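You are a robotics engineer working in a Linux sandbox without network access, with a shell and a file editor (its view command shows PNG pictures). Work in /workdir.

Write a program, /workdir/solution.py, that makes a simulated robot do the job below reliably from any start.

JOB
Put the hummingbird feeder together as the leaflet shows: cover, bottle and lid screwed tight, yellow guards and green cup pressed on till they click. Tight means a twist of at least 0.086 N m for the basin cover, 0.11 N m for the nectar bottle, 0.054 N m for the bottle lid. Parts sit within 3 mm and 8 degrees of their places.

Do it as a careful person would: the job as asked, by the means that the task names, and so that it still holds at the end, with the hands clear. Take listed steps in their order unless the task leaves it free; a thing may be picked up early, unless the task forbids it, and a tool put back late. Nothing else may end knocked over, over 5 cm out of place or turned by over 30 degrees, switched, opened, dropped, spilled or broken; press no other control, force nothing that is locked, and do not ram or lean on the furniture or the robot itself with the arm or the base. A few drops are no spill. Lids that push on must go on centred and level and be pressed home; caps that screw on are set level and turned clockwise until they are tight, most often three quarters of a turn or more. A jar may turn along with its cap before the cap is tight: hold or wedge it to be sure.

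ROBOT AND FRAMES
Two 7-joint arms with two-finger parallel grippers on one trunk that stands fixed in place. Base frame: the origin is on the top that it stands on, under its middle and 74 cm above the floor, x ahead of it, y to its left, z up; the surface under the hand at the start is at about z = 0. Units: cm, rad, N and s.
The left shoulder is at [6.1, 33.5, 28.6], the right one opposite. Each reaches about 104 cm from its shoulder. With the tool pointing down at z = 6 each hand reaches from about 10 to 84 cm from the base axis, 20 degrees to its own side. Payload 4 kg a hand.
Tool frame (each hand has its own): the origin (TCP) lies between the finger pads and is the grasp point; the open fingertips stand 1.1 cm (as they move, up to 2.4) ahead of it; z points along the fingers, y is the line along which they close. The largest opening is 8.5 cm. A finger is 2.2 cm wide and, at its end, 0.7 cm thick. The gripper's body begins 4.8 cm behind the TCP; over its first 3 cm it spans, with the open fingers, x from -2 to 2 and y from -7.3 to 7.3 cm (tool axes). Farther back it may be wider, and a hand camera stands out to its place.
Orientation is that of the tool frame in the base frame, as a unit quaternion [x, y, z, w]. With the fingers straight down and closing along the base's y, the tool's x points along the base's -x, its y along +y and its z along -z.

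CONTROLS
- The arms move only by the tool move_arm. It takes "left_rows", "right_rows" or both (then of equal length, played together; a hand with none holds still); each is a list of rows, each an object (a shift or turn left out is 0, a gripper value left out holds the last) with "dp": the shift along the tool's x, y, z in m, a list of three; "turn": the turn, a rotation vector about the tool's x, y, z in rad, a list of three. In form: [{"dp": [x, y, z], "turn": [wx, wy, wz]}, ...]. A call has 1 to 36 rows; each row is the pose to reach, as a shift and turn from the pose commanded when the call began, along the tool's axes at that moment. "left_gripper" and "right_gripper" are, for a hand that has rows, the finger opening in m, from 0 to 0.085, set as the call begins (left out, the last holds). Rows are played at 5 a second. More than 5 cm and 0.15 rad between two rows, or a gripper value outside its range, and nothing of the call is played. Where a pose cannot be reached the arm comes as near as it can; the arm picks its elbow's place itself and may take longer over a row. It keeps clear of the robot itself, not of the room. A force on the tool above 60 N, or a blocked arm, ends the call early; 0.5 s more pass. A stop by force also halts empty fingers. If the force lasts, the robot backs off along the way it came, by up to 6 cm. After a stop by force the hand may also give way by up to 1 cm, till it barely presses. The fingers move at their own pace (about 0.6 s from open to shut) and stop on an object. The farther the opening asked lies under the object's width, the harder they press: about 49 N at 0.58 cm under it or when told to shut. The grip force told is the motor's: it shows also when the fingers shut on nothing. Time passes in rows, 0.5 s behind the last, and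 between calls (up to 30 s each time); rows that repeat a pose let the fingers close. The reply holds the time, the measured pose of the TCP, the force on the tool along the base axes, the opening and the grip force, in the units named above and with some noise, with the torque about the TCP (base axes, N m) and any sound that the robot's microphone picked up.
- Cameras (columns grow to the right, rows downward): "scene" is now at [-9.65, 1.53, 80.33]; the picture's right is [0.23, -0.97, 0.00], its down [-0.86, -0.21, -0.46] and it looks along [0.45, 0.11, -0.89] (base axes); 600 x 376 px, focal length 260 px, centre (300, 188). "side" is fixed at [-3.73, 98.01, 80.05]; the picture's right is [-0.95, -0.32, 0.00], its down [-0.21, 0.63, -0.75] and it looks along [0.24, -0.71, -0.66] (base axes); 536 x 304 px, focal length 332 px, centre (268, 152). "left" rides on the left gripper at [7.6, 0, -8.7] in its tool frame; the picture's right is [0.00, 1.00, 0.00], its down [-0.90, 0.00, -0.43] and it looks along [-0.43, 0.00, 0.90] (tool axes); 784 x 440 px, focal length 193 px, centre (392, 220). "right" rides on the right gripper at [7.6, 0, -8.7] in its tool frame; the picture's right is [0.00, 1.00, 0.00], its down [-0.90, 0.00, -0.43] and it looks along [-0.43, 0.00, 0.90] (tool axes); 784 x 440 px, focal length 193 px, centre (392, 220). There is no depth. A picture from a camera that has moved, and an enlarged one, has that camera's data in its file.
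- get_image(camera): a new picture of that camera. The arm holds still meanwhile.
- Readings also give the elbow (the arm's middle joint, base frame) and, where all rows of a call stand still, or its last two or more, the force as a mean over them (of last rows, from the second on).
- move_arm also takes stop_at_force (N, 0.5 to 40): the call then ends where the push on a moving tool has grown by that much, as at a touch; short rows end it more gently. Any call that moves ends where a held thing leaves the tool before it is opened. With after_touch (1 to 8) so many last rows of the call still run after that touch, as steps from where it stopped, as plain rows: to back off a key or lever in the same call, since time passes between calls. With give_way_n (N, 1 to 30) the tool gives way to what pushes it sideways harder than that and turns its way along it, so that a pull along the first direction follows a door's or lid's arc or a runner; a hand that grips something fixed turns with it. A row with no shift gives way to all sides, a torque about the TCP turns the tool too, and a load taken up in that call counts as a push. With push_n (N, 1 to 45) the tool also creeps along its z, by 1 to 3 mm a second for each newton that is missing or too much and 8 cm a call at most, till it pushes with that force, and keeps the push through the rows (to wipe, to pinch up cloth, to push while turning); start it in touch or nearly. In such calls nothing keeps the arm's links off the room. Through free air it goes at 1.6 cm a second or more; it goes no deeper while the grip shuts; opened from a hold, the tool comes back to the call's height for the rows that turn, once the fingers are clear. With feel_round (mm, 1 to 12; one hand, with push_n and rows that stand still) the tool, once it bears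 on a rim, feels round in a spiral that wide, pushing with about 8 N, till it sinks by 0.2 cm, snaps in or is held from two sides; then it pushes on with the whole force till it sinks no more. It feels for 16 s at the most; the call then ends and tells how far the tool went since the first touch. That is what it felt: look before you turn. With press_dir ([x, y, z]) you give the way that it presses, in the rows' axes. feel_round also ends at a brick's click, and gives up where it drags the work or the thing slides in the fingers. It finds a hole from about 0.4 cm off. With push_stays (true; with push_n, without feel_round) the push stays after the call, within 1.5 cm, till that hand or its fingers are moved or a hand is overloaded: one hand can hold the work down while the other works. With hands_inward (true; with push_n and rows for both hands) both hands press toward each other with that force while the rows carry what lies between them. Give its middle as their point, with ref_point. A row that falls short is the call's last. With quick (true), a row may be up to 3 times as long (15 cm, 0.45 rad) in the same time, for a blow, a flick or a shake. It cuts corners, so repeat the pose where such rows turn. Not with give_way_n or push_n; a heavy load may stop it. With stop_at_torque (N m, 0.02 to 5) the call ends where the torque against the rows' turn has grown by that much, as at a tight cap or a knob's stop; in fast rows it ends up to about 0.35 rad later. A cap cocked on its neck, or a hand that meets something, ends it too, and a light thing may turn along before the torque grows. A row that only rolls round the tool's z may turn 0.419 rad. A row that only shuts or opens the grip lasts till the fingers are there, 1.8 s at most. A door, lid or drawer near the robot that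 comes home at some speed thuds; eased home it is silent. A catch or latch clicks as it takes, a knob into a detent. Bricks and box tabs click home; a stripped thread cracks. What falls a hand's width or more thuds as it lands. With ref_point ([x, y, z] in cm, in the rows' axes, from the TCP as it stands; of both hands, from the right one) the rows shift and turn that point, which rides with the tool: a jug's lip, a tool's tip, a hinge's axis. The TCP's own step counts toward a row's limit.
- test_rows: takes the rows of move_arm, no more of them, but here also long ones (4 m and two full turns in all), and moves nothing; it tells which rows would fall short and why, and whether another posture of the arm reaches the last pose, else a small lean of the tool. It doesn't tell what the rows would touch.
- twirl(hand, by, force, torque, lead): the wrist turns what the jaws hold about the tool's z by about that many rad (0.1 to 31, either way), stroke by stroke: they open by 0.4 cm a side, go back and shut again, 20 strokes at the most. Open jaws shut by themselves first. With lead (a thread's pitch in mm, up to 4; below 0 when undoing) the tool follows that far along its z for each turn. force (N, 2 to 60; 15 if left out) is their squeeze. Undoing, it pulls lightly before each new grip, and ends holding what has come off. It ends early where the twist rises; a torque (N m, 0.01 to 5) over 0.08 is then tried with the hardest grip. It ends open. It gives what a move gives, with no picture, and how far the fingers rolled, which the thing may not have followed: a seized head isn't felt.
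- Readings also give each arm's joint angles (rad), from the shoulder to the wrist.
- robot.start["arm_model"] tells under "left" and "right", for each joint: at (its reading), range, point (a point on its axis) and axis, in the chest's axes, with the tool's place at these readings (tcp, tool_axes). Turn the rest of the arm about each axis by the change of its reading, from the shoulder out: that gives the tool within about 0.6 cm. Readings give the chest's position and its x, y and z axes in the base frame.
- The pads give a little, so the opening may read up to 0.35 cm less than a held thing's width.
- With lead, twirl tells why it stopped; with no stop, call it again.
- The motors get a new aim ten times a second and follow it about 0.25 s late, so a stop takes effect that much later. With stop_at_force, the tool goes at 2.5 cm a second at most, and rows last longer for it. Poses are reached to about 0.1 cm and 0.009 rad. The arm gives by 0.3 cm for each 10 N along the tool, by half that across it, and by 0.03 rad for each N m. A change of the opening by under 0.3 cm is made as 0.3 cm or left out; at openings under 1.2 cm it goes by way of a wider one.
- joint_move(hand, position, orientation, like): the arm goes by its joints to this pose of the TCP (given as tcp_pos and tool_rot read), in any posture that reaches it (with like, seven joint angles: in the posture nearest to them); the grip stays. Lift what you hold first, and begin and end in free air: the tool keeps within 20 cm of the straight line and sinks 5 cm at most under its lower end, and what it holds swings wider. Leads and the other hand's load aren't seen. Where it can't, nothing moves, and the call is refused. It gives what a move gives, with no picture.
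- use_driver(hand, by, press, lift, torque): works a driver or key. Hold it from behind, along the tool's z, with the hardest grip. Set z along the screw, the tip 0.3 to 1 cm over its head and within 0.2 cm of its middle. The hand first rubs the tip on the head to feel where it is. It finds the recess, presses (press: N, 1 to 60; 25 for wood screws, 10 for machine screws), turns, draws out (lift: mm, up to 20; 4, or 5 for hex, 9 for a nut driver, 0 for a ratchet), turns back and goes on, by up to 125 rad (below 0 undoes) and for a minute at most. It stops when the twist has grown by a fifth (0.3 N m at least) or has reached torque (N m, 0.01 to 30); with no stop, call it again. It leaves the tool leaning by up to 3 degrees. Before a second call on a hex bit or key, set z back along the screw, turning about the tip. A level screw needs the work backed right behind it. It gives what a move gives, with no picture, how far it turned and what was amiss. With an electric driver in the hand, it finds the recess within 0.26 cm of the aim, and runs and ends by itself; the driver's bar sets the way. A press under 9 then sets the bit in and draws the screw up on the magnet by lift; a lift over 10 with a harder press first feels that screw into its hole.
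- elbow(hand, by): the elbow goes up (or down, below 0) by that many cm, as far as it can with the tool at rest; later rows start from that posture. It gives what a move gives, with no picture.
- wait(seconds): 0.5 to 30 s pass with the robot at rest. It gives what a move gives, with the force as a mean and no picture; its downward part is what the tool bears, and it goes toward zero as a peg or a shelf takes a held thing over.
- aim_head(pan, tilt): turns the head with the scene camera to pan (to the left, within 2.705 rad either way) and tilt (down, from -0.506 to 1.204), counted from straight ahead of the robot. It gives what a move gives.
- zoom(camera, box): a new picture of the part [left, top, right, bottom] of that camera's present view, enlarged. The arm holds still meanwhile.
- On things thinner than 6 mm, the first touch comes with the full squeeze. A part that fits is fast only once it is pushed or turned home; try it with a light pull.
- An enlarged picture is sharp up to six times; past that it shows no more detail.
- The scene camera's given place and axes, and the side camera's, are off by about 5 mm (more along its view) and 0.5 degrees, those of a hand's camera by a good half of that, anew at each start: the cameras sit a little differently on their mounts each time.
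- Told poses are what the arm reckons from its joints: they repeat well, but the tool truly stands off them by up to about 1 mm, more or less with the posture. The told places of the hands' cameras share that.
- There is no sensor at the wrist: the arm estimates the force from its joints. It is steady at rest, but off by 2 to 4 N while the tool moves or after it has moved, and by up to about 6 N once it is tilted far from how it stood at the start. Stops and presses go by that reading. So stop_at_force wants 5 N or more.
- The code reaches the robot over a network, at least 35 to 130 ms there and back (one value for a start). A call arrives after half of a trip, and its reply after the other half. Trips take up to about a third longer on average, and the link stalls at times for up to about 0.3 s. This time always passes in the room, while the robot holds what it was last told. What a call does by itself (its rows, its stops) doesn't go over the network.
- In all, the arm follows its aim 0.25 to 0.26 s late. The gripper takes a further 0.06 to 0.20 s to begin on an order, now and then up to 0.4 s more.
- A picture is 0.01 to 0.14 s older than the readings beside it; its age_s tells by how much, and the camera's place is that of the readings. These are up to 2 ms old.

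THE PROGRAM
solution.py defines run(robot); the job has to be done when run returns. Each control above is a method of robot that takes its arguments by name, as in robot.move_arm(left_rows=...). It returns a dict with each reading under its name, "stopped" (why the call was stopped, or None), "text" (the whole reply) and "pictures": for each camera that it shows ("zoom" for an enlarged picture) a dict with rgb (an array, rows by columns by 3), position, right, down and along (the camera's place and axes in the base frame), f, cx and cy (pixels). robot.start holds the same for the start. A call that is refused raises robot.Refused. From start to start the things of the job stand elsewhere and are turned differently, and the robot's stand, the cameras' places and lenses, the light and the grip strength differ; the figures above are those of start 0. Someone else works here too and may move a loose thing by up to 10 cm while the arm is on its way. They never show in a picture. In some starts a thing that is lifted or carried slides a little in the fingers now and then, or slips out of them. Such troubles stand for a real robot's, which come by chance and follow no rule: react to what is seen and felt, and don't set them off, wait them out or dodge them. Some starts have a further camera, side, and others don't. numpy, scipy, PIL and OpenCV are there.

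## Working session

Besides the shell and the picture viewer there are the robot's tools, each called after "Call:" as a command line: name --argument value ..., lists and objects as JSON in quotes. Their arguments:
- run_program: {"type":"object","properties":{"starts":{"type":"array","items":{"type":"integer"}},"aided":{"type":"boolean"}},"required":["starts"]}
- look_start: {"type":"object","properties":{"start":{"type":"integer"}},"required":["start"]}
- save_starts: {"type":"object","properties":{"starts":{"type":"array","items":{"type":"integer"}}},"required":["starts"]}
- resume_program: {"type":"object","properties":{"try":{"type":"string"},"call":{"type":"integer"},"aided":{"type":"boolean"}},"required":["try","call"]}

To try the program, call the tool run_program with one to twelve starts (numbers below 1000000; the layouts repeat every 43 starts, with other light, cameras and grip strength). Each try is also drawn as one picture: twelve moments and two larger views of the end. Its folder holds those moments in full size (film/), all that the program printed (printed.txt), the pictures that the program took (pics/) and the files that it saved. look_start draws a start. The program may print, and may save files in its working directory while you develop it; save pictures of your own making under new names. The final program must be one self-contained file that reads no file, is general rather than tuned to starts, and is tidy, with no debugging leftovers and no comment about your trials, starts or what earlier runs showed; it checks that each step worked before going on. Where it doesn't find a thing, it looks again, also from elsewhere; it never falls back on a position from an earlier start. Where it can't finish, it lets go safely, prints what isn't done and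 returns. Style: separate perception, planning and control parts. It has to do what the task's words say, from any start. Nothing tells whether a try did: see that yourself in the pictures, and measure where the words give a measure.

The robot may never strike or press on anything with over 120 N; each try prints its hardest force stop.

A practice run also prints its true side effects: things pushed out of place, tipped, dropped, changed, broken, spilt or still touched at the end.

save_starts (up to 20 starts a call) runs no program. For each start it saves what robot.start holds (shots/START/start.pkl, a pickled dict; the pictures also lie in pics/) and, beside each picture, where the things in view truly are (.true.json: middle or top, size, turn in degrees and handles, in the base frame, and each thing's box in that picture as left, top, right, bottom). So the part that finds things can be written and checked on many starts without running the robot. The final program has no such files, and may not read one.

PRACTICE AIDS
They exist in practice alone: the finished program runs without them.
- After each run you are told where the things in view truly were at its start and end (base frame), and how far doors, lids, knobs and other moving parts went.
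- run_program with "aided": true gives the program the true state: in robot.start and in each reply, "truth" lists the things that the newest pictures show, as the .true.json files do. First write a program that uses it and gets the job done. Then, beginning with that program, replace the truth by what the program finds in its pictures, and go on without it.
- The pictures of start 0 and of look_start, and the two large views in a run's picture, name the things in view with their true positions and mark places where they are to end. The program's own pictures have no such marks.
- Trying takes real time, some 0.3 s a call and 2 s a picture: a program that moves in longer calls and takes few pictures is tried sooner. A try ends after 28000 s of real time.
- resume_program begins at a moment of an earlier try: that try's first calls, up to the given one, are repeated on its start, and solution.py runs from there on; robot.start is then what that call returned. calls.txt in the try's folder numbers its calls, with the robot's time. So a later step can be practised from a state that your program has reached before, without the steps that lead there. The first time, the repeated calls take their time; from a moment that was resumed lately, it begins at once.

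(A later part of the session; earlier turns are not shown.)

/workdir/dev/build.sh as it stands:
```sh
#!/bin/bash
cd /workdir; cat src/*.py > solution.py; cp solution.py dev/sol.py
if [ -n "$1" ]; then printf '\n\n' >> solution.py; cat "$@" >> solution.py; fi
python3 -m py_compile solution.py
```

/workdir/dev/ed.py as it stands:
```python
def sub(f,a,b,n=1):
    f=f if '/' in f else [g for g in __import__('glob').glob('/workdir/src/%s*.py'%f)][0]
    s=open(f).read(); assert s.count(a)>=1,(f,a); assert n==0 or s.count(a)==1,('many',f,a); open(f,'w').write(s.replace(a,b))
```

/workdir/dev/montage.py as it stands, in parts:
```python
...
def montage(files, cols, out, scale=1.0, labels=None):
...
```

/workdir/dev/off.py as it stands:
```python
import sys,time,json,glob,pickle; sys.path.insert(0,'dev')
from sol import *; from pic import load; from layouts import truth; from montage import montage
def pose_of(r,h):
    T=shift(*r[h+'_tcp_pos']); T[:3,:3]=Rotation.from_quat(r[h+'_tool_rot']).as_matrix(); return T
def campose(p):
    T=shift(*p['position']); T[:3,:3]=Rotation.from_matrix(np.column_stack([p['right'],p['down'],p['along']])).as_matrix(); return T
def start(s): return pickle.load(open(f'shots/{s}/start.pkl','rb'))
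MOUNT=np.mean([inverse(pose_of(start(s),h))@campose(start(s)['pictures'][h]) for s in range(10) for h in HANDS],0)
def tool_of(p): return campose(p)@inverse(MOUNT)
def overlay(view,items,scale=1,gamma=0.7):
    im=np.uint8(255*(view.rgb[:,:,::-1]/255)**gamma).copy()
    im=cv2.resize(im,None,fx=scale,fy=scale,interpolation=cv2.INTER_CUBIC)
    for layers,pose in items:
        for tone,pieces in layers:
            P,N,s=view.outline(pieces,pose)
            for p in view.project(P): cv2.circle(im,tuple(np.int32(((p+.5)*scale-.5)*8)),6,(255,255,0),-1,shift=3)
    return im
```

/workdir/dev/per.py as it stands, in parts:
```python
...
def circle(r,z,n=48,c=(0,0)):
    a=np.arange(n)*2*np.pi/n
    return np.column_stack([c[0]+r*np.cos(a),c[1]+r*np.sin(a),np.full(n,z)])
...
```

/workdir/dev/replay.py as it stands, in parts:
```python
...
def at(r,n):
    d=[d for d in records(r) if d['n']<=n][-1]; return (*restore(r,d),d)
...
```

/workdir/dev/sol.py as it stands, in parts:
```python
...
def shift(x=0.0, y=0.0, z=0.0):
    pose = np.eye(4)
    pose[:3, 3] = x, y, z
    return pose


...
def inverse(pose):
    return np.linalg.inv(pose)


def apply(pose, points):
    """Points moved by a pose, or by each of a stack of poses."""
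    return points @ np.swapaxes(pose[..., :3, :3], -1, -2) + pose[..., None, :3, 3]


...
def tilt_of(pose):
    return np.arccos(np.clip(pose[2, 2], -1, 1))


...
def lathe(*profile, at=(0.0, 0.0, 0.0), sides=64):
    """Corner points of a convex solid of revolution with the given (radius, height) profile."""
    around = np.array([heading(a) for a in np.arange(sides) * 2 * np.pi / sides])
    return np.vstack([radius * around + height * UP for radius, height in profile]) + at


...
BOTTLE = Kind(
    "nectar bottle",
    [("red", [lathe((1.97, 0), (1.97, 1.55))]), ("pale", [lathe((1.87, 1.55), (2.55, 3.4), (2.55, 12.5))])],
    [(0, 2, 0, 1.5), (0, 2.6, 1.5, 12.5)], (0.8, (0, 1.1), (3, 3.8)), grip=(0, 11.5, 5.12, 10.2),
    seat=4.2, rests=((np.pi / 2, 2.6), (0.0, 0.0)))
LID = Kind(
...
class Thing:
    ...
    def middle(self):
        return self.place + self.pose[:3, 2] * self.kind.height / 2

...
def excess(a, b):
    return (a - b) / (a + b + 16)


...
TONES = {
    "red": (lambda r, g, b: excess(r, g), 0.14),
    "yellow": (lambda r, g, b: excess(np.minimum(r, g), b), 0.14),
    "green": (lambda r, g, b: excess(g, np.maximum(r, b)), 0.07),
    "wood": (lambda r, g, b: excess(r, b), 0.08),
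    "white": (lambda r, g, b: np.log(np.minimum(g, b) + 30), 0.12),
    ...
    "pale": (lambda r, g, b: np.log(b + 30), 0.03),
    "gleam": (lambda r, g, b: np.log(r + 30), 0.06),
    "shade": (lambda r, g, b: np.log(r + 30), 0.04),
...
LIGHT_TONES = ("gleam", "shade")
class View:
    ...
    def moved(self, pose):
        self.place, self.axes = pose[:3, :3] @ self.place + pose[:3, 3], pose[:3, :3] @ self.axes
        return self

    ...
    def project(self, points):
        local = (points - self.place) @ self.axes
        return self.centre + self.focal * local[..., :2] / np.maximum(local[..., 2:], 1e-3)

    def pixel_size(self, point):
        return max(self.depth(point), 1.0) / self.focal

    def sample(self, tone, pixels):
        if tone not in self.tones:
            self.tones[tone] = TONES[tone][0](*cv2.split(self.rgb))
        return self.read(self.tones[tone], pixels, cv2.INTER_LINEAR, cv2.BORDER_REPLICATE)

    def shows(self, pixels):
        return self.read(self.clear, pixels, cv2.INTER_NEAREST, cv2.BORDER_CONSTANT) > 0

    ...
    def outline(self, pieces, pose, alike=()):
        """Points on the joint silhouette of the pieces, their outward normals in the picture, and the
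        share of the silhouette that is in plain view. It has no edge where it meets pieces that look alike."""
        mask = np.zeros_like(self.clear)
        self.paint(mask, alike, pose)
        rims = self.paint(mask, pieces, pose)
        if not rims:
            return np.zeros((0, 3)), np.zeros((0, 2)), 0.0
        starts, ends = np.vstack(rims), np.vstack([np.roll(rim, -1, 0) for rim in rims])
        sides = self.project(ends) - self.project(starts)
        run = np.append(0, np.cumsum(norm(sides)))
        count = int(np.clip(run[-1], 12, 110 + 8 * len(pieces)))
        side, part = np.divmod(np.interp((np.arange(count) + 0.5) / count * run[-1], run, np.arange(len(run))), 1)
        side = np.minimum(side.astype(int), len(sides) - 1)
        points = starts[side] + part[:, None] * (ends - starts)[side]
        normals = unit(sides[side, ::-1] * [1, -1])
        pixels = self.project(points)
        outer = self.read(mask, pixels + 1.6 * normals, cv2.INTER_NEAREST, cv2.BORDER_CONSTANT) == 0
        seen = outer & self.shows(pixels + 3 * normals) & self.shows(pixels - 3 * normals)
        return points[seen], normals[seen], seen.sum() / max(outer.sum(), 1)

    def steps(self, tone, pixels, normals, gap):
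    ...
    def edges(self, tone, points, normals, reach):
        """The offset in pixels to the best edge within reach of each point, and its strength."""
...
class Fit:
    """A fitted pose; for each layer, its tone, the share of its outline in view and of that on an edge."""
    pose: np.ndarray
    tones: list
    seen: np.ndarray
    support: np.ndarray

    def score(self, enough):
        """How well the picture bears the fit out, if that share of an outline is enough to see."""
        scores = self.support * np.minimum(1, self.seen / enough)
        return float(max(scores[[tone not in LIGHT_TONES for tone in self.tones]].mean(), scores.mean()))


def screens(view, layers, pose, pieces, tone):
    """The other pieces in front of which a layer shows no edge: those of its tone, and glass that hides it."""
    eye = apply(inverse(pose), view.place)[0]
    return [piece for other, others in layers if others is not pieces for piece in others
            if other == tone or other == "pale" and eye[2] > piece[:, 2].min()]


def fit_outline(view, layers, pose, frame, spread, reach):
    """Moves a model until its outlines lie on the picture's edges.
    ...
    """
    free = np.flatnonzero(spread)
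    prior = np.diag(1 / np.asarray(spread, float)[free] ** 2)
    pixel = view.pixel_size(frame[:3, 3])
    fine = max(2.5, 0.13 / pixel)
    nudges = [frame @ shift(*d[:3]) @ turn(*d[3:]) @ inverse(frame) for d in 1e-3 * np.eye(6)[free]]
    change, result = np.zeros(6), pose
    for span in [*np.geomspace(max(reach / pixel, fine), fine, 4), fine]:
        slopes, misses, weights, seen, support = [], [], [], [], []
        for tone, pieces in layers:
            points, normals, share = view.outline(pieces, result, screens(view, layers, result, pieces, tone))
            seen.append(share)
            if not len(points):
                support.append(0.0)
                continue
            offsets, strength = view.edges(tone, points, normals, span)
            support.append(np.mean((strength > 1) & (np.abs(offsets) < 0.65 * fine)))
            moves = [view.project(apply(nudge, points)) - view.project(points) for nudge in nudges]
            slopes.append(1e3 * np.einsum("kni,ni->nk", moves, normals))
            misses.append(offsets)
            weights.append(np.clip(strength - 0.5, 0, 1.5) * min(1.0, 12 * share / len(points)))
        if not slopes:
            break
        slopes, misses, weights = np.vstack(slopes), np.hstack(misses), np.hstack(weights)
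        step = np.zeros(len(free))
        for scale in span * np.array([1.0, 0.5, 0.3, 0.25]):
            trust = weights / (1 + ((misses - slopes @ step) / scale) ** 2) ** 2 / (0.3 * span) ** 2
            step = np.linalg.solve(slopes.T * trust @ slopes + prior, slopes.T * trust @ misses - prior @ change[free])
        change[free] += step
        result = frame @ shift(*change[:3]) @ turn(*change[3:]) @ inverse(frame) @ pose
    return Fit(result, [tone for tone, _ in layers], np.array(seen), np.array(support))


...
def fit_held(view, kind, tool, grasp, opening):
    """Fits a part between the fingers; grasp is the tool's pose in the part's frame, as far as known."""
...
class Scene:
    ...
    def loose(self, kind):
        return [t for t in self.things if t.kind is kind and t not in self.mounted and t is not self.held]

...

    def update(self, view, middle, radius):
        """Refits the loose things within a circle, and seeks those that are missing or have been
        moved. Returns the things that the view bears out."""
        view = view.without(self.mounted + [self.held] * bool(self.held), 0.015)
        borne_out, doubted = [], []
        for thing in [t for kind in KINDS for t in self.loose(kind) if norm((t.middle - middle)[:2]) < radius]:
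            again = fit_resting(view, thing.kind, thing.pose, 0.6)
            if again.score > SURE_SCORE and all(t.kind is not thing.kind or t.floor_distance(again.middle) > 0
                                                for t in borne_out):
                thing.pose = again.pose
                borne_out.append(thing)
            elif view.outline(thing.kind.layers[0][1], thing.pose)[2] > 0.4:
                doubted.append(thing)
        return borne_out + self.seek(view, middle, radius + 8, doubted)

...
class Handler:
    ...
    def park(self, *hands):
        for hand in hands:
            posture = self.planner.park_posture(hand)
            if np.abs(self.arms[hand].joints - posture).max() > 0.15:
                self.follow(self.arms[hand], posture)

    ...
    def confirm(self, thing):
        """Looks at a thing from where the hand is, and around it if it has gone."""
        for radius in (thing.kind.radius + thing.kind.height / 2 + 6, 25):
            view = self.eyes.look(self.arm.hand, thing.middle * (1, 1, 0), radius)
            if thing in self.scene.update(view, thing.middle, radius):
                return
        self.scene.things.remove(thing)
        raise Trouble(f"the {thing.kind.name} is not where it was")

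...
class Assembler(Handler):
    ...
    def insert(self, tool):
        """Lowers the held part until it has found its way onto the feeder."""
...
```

View /workdir/view/m.png

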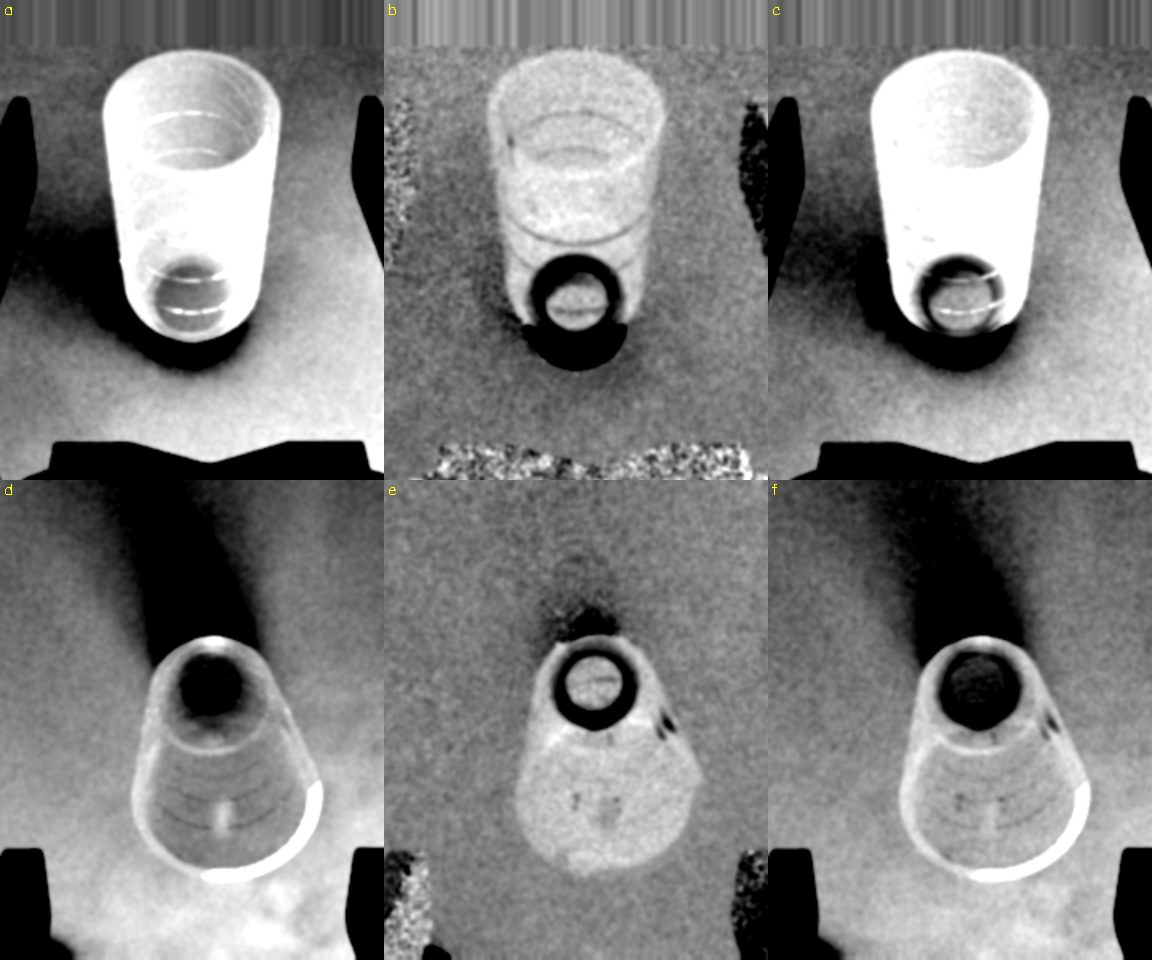

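```bash
cd /workdir && cat > /tmp/t9.py <<'EOF'
import sys; sys.path.insert(0,'dev')
from replay import *
import sol, itertools
TONES['blush']=(lambda r,g,b:excess(2*r,g+b),0.012)
V=[]
for n in (352,368,379):
    v,sc,d=at(48,n); b=sc.loose(BOTTLE)[0]
    f=fit_outline(v,BOTTLE.layers,b.pose,shift(*b.middle),(5,5,0,0,0,0.3*(n==352)),1.2); V.append((v,f.pose))
def resid(v,tone,pieces,pose,alike=()):
    P,N,s=v.outline(pieces,pose,alike); o,st=v.edges(tone,P,N,6); L=apply(inverse(pose),P); 
    return L,o*np.array([v.pixel_size(p) for p in P]),st
for v,P in V:
    L,o,st=resid(v,'pale',BOTTLE.layers[1][1],P)
    for lo,hi in ((1,3.3),(3.3,3.5),(3.5,8),(8,12.4),(12.4,13)):
        m=(L[:,2]>=lo)&(L[:,2]<hi)&(st>1); 
        if m.any(): print('  z',lo,hi,m.sum(),o[m].round(2)[::2])
    print()
ims=[]
for v,P in V[1:]:
    for z in (0,0.8,1.55):
        c=np.arange(-3,3,0.02); G=apply(P,np.stack([*np.meshgrid(c,-c),np.full((len(c),)*2,z)],-1).reshape(-1,3)).reshape(len(c),len(c),3)
        T=v.sample('blush',v.project(G)); im=cv2.cvtColor(np.uint8(np.clip(60+(T-np.median(T))/0.012*18,0,255)),cv2.COLOR_GRAY2BGR)
        for r in (1,1.5,2): 
            for a in np.arange(0,6.28,0.2): cv2.circle(im,(int(150+r*50*np.cos(a)),int(150+r*50*np.sin(a))),1,(0,0,255),-1)
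        ims.append(cv2.resize(im,None,fx=1.4,fy=1.4))
montage(ims,3,'view/m.png',1.0,labels=[0,0.8,1.55]*2)
EOF
python3 /tmp/t9.py
```

```text
  z 1 3.3 18 [-0.3   0.02 -0.02 -0.03 -0.04 -0.04 -0.06 -0.05  0.03]
  z 3.3 3.5 10 [0.09 0.07 0.06 0.06 0.08]
  z 3.5 8 29 [ 0.04  0.05  0.05  0.06  0.07  0.06  0.08  0.09 -0.01  0.12  0.12  0.11
  0.09  0.14  0.13]
  z 8 12.4 28 [-0.03 -0.01 -0.01 -0.01  0.01  0.03  0.02 -0.22  0.12  0.23  0.18  0.18
  0.19  0.2 ]
  z 12.4 13 28 [-0.11 -0.27 -0.11 -0.03 -0.   -0.25  0.03  0.06  0.07  0.03  0.05  0.03
 -0.   -0.01]

  z 1 3.3 13 [ 0.06 -0.   -0.04 -0.02 -0.    0.07  0.13]
  z 3.3 3.5 17 [0.02 0.03 0.03 0.05 0.06 0.14 0.14 0.14 0.13]
  z 3.5 8 25 [0.03 0.04 0.01 0.03 0.04 0.03 0.15 0.14 0.19 0.15 0.14 0.15 0.14]
  z 8 12.4 25 [0.02 0.03 0.02 0.03 0.03 0.03 0.03 0.13 0.14 0.14 0.15 0.16 0.15]
  z 12.4 13 38 [0.02 0.14 0.14 0.14 0.1  0.1  0.1  0.07 0.07 0.06 0.07 0.06 0.05 0.04
 0.05 0.03 0.01 0.01 0.03]

  z 3.3 3.5 27 [ 0.02  0.01 -0.01 -0.   -0.   -0.02 -0.01 -0.   -0.   -0.02 -0.03 -0.01
 -0.01  0.01]
  z 3.5 8 18 [-0.03  0.06  0.04  0.03  0.03  0.02  0.01  0.02  0.01]
  z 8 12.4 16 [-0.01  0.03  0.01  0.04  0.02  0.02  0.04  0.02]
  z 12.4 13 56 [ 0.09  0.11  0.13  0.16  0.16  0.18  0.18  0.19  0.21  0.21  0.21  0.21
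  0.21  0.22  0.21  0.19  0.18  0.19  0.17  0.14  0.11  0.11  0.07  0.05
  0.03 -0.01  0.03  0.06]
```

View /workdir/view/m.png

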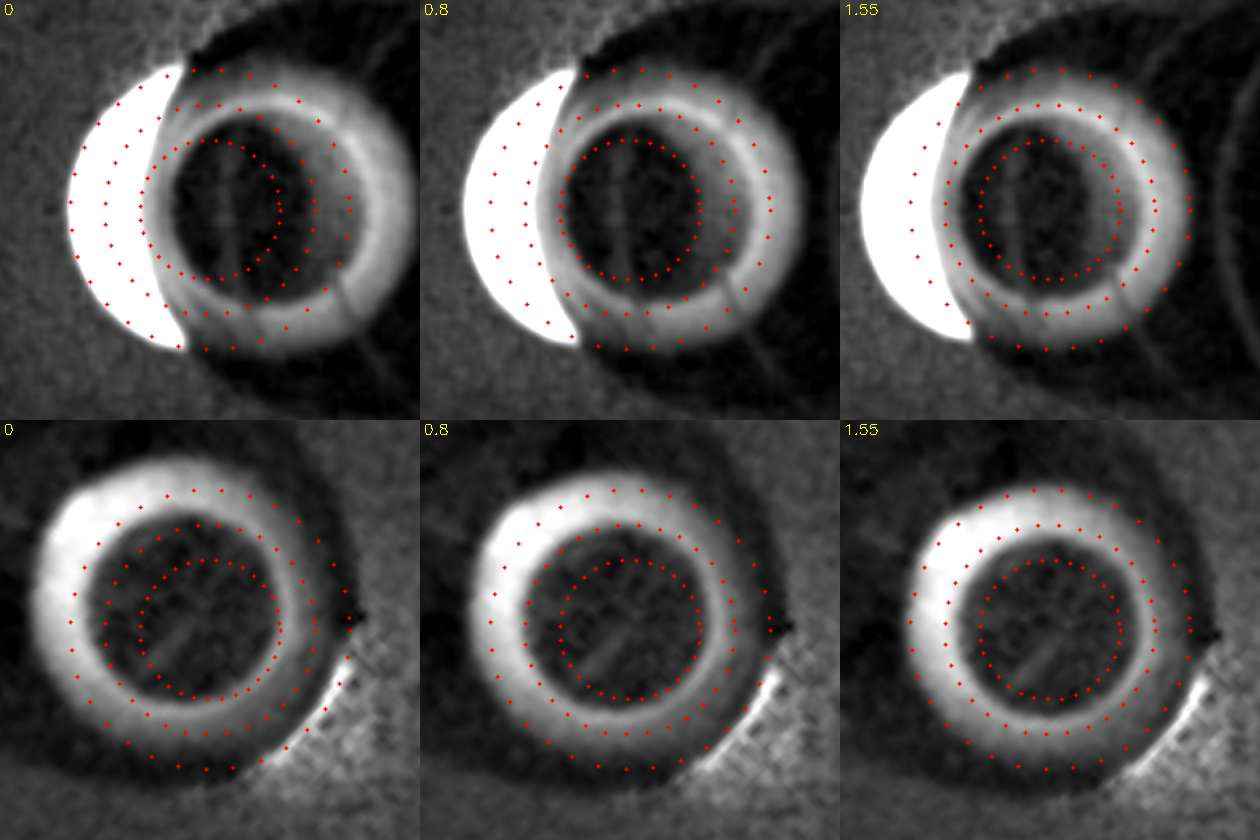

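```bash
cd /workdir && cat > /tmp/e7.py <<'EOF'
import sys; sys.path.insert(0,'dev')
from ed import sub
sub('20', '''("pale", [lathe((1.87, 1.55), (2.55, 3.4), (2.55, 12.5))])],''', '''("pale", [lathe((1.9, 1.55), (2.62, 3.4), (2.62, 12.5))])],''')
sub('20', '''    seat=4.2, rests=((np.pi / 2, 2.6), (0.0, 0.0)))''', '''    seat=4.2, rests=((np.pi / 2, 2.6), (0.0, 0.0)), details=(("bore", [lathe((1.3, 1.55))]),))''')
sub('30', '''    "gleam":''', '''    "bore": (lambda r, g, b: excess(g + b, 2 * r), 0.012),
    "gleam":''')
sub('30', '''        """Points on the joint silhouette of the pieces, their outward normals in the picture, and the
        share of the silhouette that is in plain view. It has no edge where it meets pieces that look alike."""''',
'''        """Points in plain view on the joint silhouette of the pieces, their outward normals in the picture,
        and the number of points on all of it. It has no edge where it meets pieces that look alike."""''')
sub('30', '''            return np.zeros((0, 3)), np.zeros((0, 2)), 0.0''', '''            return np.zeros((0, 3)), np.zeros((0, 2)), 100''')
sub('30', '''        return points[seen], normals[seen], seen.sum() / max(outer.sum(), 1)
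''', '''        return points[seen], normals[seen], max(outer.sum(), 1)

    def share_seen(self, thing):
        points, _, size = self.outline(thing.kind.pieces, thing.pose)
        return len(points) / size
''')
sub('30', '''    """A fitted pose; for each layer, its tone, the share of its outline in view and of that on an edge."""
    pose: np.ndarray
    tones: list
    seen: np.ndarray
    support: np.ndarray
''', '''    """A fitted pose; for each layer, its tone, the number of points on its outline, the share
    of them in view and the share of those on an edge."""
    pose: np.ndarray
    tones: list
    sizes: np.ndarray
    seen: np.ndarray
    support: np.ndarray
''')
sub('30', '''        scores = self.support * np.minimum(1, self.seen / enough)
        return float(max(scores[[tone not in LIGHT_TONES for tone in self.tones]].mean(), scores.mean()))
''', '''        scores, weights = self.support * np.minimum(1, self.seen / enough), np.minimum(self.sizes, 40)
        telling = [tone not in LIGHT_TONES for tone in self.tones]
        return float(max(np.average(scores, weights=weights * chosen) for chosen in (telling, 1)))
''')
sub('30', '''            if other == tone or other == "pale" and eye[2] > piece[:, 2].min()]''', '''            if other == tone or (other, tone) == ("pale", "red") and eye[2] > piece[:, 2].min()]''')
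sub('30', '''        slopes, misses, weights, seen, support = [], [], [], [], []''', '''        slopes, misses, weights, sizes, seen, support = [], [], [], [], [], []''')
sub('30', '''            points, normals, share = view.outline(pieces, result, screens(view, layers, result, pieces, tone))
            seen.append(share)''', '''            points, normals, size = view.outline(pieces, result, screens(view, layers, result, pieces, tone))
            sizes.append(size)
            seen.append(len(points) / size)''')
sub('30', '''min(1.0, 12 * share / len(points)))''', '''12 / max(size, 40))''')
sub('30', '''[tone for tone, _ in layers], np.array(seen)''', '''[tone for tone, _ in layers], np.array(sizes), np.array(seen)''')
sub('35', '''    def update(self, view, middle, radius):
        """Refits the loose things within a circle, and seeks those that are missing or have been
        moved. Returns the things that the view bears out."""''', '''    def update(self, view, middle, radius, wanted=None):
        """Refits the loose things within a circle, and seeks those that are missing or have been moved;
        the wanted one even if little of its place shows. Returns the things that the view bears out."""''')
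sub('35', '''            elif view.outline(thing.kind.layers[0][1], thing.pose)[2] > 0.4:''', '''            elif thing is wanted or view.share_seen(thing) > 0.8:''')
sub('55', '''self.scene.update(view, thing.middle, radius):''', '''self.scene.update(view, thing.middle, radius, thing):''')
sub('55', '''.max() > 0.15:
                self.follow''', '''.max() > 0.3:
                self.follow''')
EOF
python3 /tmp/e7.py; dev/build.sh; cat > /tmp/t10.py <<'EOF'
import sys; sys.path.insert(0,'dev')
from replay import *
for n in (352,368,379,380):
    v,sc,d=at(48,n); b=sc.loose(BOTTLE)[0]
    for reach in (0.6,1.2):
        f=fit_outline(v,BOTTLE.layers,b.pose,shift(*b.middle),(5,5,0,0,0,0.3*(n==352)),reach); print(n,Thing(BOTTLE,f.pose).middle.round(2),f.sizes,f.seen.round(2),f.support.round(2),round(f.score(.5),2))
v,sc,d=at(48,362); T,q,w=d['arms']['right']; f=fit_held(v,BOTTLE,T,d['grasp'],w); print(f.middle,np.degrees(tilt_of(f.pose)),f.score)
EOF
python3 /tmp/t10.py; ls dev
```

```text
352 [ 46.32 -31.12   2.6 ] [ 58 118] [1. 1.] [0.93 0.9 ] 0.91
352 [ 46.32 -31.12   2.6 ] [ 58 118] [1. 1.] [0.93 0.9 ] 0.91
368 [ 46.08 -28.44   6.25] [ 50 118] [1. 1.] [0.9 1. ] 0.95
368 [ 46.08 -28.44   6.25] [ 50 118] [1. 1.] [0.9 1. ] 0.95
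379 [ 46.08 -28.31   6.25] [ 23 118] [1. 1.] [0.   0.99] 0.63
379 [ 46.08 -28.31   6.25] [ 23 118] [1. 1.] [0.   0.99] 0.63
380 [ 46.09 -28.31   6.25] [ 27 118] [1. 1.] [0.   0.97] 0.58
380 [ 46.09 -28.31   6.25] [ 27 118] [1. 1.] [0.   0.97] 0.58
[ 45.96679328 -24.11882516  11.25131252] 0.534024881804321 0.7272727272727273
_resume.py
build.sh
bundle.py
e_body.py
e_kin.py
e_pos.py
e_seal.py
e_top.py
e_top2.py
ed.py
last.sh
layouts.py
log.py
mkresume.py
montage.py
off.py
per.py
pic.py
replay.py
show.sh
sol.py
t_detect.py
t_leaf.py
t_plan.py
x_base.py
```

```bash
cd /workdir && sed -i 's/np.minimum(self.sizes, 40)/np.minimum(self.sizes, 100)/' src/30_vision.py && python3 dev/mkresume.py 47 346 && cat dev/t_detect.py dev/t_plan.py
```

```text
runs/047_start0 mounted 12 held None
import sys,time,json,glob,pickle; sys.path.insert(0,'dev')
from sol import *; from pic import load; from layouts import truth
def draw(view,things,scale=1):
    im=np.uint8(view.rgb[:,:,::-1]).copy(); im[view.clear==0]//=2
    im=cv2.resize(im,None,fx=scale,fy=scale,interpolation=cv2.INTER_CUBIC)
    for t in things:
        for tone,pieces in t.kind.layers:
            P,N,s=view.outline(pieces,t.pose)
            for p in view.project(P): cv2.circle(im,tuple(np.int32(((p+.5)*scale-.5)*8)),6,(255,255,0),-1,shift=3)
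        cv2.putText(im,'%s %.2f'%(t.kind.name.split()[-1],t.score),tuple(np.int32(view.project(t.middle)*scale)+[8,-8]),0,0.45,(255,0,255),1)
    return im
if __name__=='__main__':
    from montage import montage
    ims=[]
    for f in sys.argv[1:]:
        v=View(load(f)); out=[]; t0=time.time()
        for k in KINDS:
            out+=[t for t in detect(v,k,np.array([40,10,0]),75,lambda p:np.ones(len(p),bool)) if t.score>0.45]
        print(f,time.time()-t0); ims.append(draw(v,out,1.2))
    montage(ims,2,'view/m.png')
import sys; sys.path.insert(0,'dev')
from off import *
from types import SimpleNamespace as NS
NAMES={k.name:k for k in KINDS}
def true_thing(t,rng=None):
    k=NAMES[t['name']]; c=np.array(t['centre']); yaw=np.radians(t['yaw'])
    if t['tilt']>45 and k in(BOTTLE,MOAT):
        a=yaw+np.pi if k is MOAT else rng.uniform(0,6.28); tilt,h=k.rests[0]
        return Thing(k,standing(c,a,h)@shift(x=-k.height/2*np.sin(tilt))@turn(y=tilt))
    return Thing(k,standing(c,yaw+(np.pi/4 if k is RING else 0),t['foot_top_z'][0]))
def world(s,seed=0):
    st=start(s); rng=np.random.default_rng(seed+s)
    arms={h:NS(kinematics=Kinematics(st['arm_model'][h],shift(*st['chest position'])),joints=None) for h in HANDS}
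    sc=Scene([arms[h].kinematics.shoulder for h in HANDS]); pl=Planner(sc,arms)
    for h in HANDS: arms[h].joints=pl.park_posture(h)
    T=truth(s); sc.things=[true_thing(t,rng) for t in T if t['name'] in NAMES]
    L=[t for t in T if t['name']=='leaflet']
    sc.leaflet=standing(L[0]['centre'],np.radians(L[0]['yaw']+90))@shift(x=-9.65) if L else find_leaflet(View(st['pictures']['scene']),95)
    sc.outline_area(); return sc,pl,arms
if __name__=='__main__':
  for s in map(int,sys.argv[1:]) if sys.argv[1:] else range(43):
    sc,pl,arms=world(s); basin=sc.loose(BASIN)[0]; t0=time.time()
    sites=pl.sites(basin)
    if not len(sites): print(s,'NO SITE'); continue
    site=sites[0]; pl.settle_on_site(site); out='%d site %s %s %s room %.1f|'%(s,site[:2].round(),'moved' if norm(site-basin.place)>.1 else '',''.join(h[0] for h in pl.site_hands),pl.floor_room(site[None],[basin]+sc.loose(RING))[0][0])
    basin.pose=standing(site); sc.mounted=[basin]
    for k in (RING,COVER,FLOWER,GUARD,SEAL,BOTTLE,LID,MOAT):
        for t in sc.loose(k):
            txt=''
            for i in range(4):
                m=pl.next_move(t)
                if m is None: txt+='FAIL%s'%t.middle[:2].round(); break
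                if m.goal is None:
                    if m.cost>3.5: txt+='c%.0f'%m.cost
                    break
                txt+='%s%d>%d(%.0f)'%(m.hand[0],np.degrees(lean_of(t.pose@m.grasp))+.5,np.degrees(lean_of(m.goal@m.grasp))+.5,m.cost); t.pose=m.goal
            if txt: out+=' '+k.name.split()[-1]+':'+txt
            t.pose=standing(site,0,k.seat); sc.mounted.append(t)
    print(out,'%.0fs'%(time.time()-t0),flush=True)
```

Call:
resume_program --try "047_start0" --call 346 --aided true

```text
start 0: the program ran to its end; ended at 930 s after 206 calls; force stops 0; side effects: none; picture: runs/049_start0/film.png
truly, at the start (base frame, cm): feeder basin middle [32.6, 19.2, 1.7], turned -111.0 degrees; perch ring middle [36.8, 41.0, 0.5], turned 106.0 degrees; port flower middle [51.0, -4.2, 0.4], turned 167.0 degrees; port flower middle [26.0, -25.6, 0.4], turned -123.0 degrees; port flower middle [52.5, -13.0, 0.4], turned -135.0 degrees; port flower middle [27.4, 2.6, 0.4], turned 2.0 degrees; seal ring middle [43.2, 3.5, 1.5], turned -79.0 degrees; basin cover middle [30.6, 60.6, 1.5], turned 168.0 degrees; bee guard middle [36.5, 8.0, 0.7], turned 98.0 degrees; bee guard middle [22.5, 6.1, 0.7], turned -76.0 degrees; bee guard middle [27.3, 7.9, 0.7], turned 96.0 degrees; nectar bottle middle [46.4, -31.1, 2.6], turned 13.0 degrees; bottle lid middle [39.9, -7.5, 1.2], turned -120.0 degrees; ant moat middle [24.1, -17.0, 2.4], turned 40.0 degrees; drying block middle [43.2, 3.5, 0.7], turned -79.0 degrees; leaflet middle [61.6, 25.0, 13.3], turned -94.0 degrees
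truly, at the end (base frame, cm): feeder basin middle [33.3, 19.6, 1.7], turned -173.0 degrees; perch ring middle [33.3, 19.6, 2.1], turned 43.0 degrees; port flower middle [29.0, 19.1, 4.2], turned -130.0 degrees; port flower middle [33.8, 15.3, 4.2], turned -40.0 degrees; port flower middle [32.8, 24.0, 4.2], turned 174.0 degrees; port flower middle [37.6, 20.1, 4.2], turned -96.0 degrees; seal ring middle [33.3, 19.7, 4.0], turned -131.0 degrees; basin cover middle [33.3, 19.6, 4.0], turned 96.0 degrees; bee guard middle [33.8, 15.3, 5.3], turned 73.0 degrees; bee guard middle [37.7, 20.1, 5.3], turned 95.0 degrees; bee guard middle [32.8, 24.0, 5.3], turned -134.0 degrees; bee guard middle [28.9, 19.2, 5.3], turned 59.0 degrees; nectar bottle middle [33.3, 19.6, 10.4], turned -123.0 degrees; bottle lid middle [33.3, 19.6, 17.2], turned -101.0 degrees; ant moat middle [33.3, 19.6, 20.6], turned -75.0 degrees
                                                                                                           
                                                                                                                                                      
                                                                                                                                                      
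                                                                                                                                                      
                                                                                                                                                      
                                                                                                                                                      
                                                                                                                                                      
                                                                                                                                                      
                                                                                                                                                      
                                                                                                                                                      
                                                                                                                                                      
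                                                                                                                                                      
                                                                                                                                                      
                                                                                                                                                      
                                                                                                                                                      
TROUBLES ['370 the nectar bottle is not where it was', '486 the feeder is not where it was', '490 the feeder is not where it was', '509 the feeder is not where it was', '513 the feeder is not where it was', '533 the feeder is not where it was']
END calls 552 t 930.4 mounted 15
```

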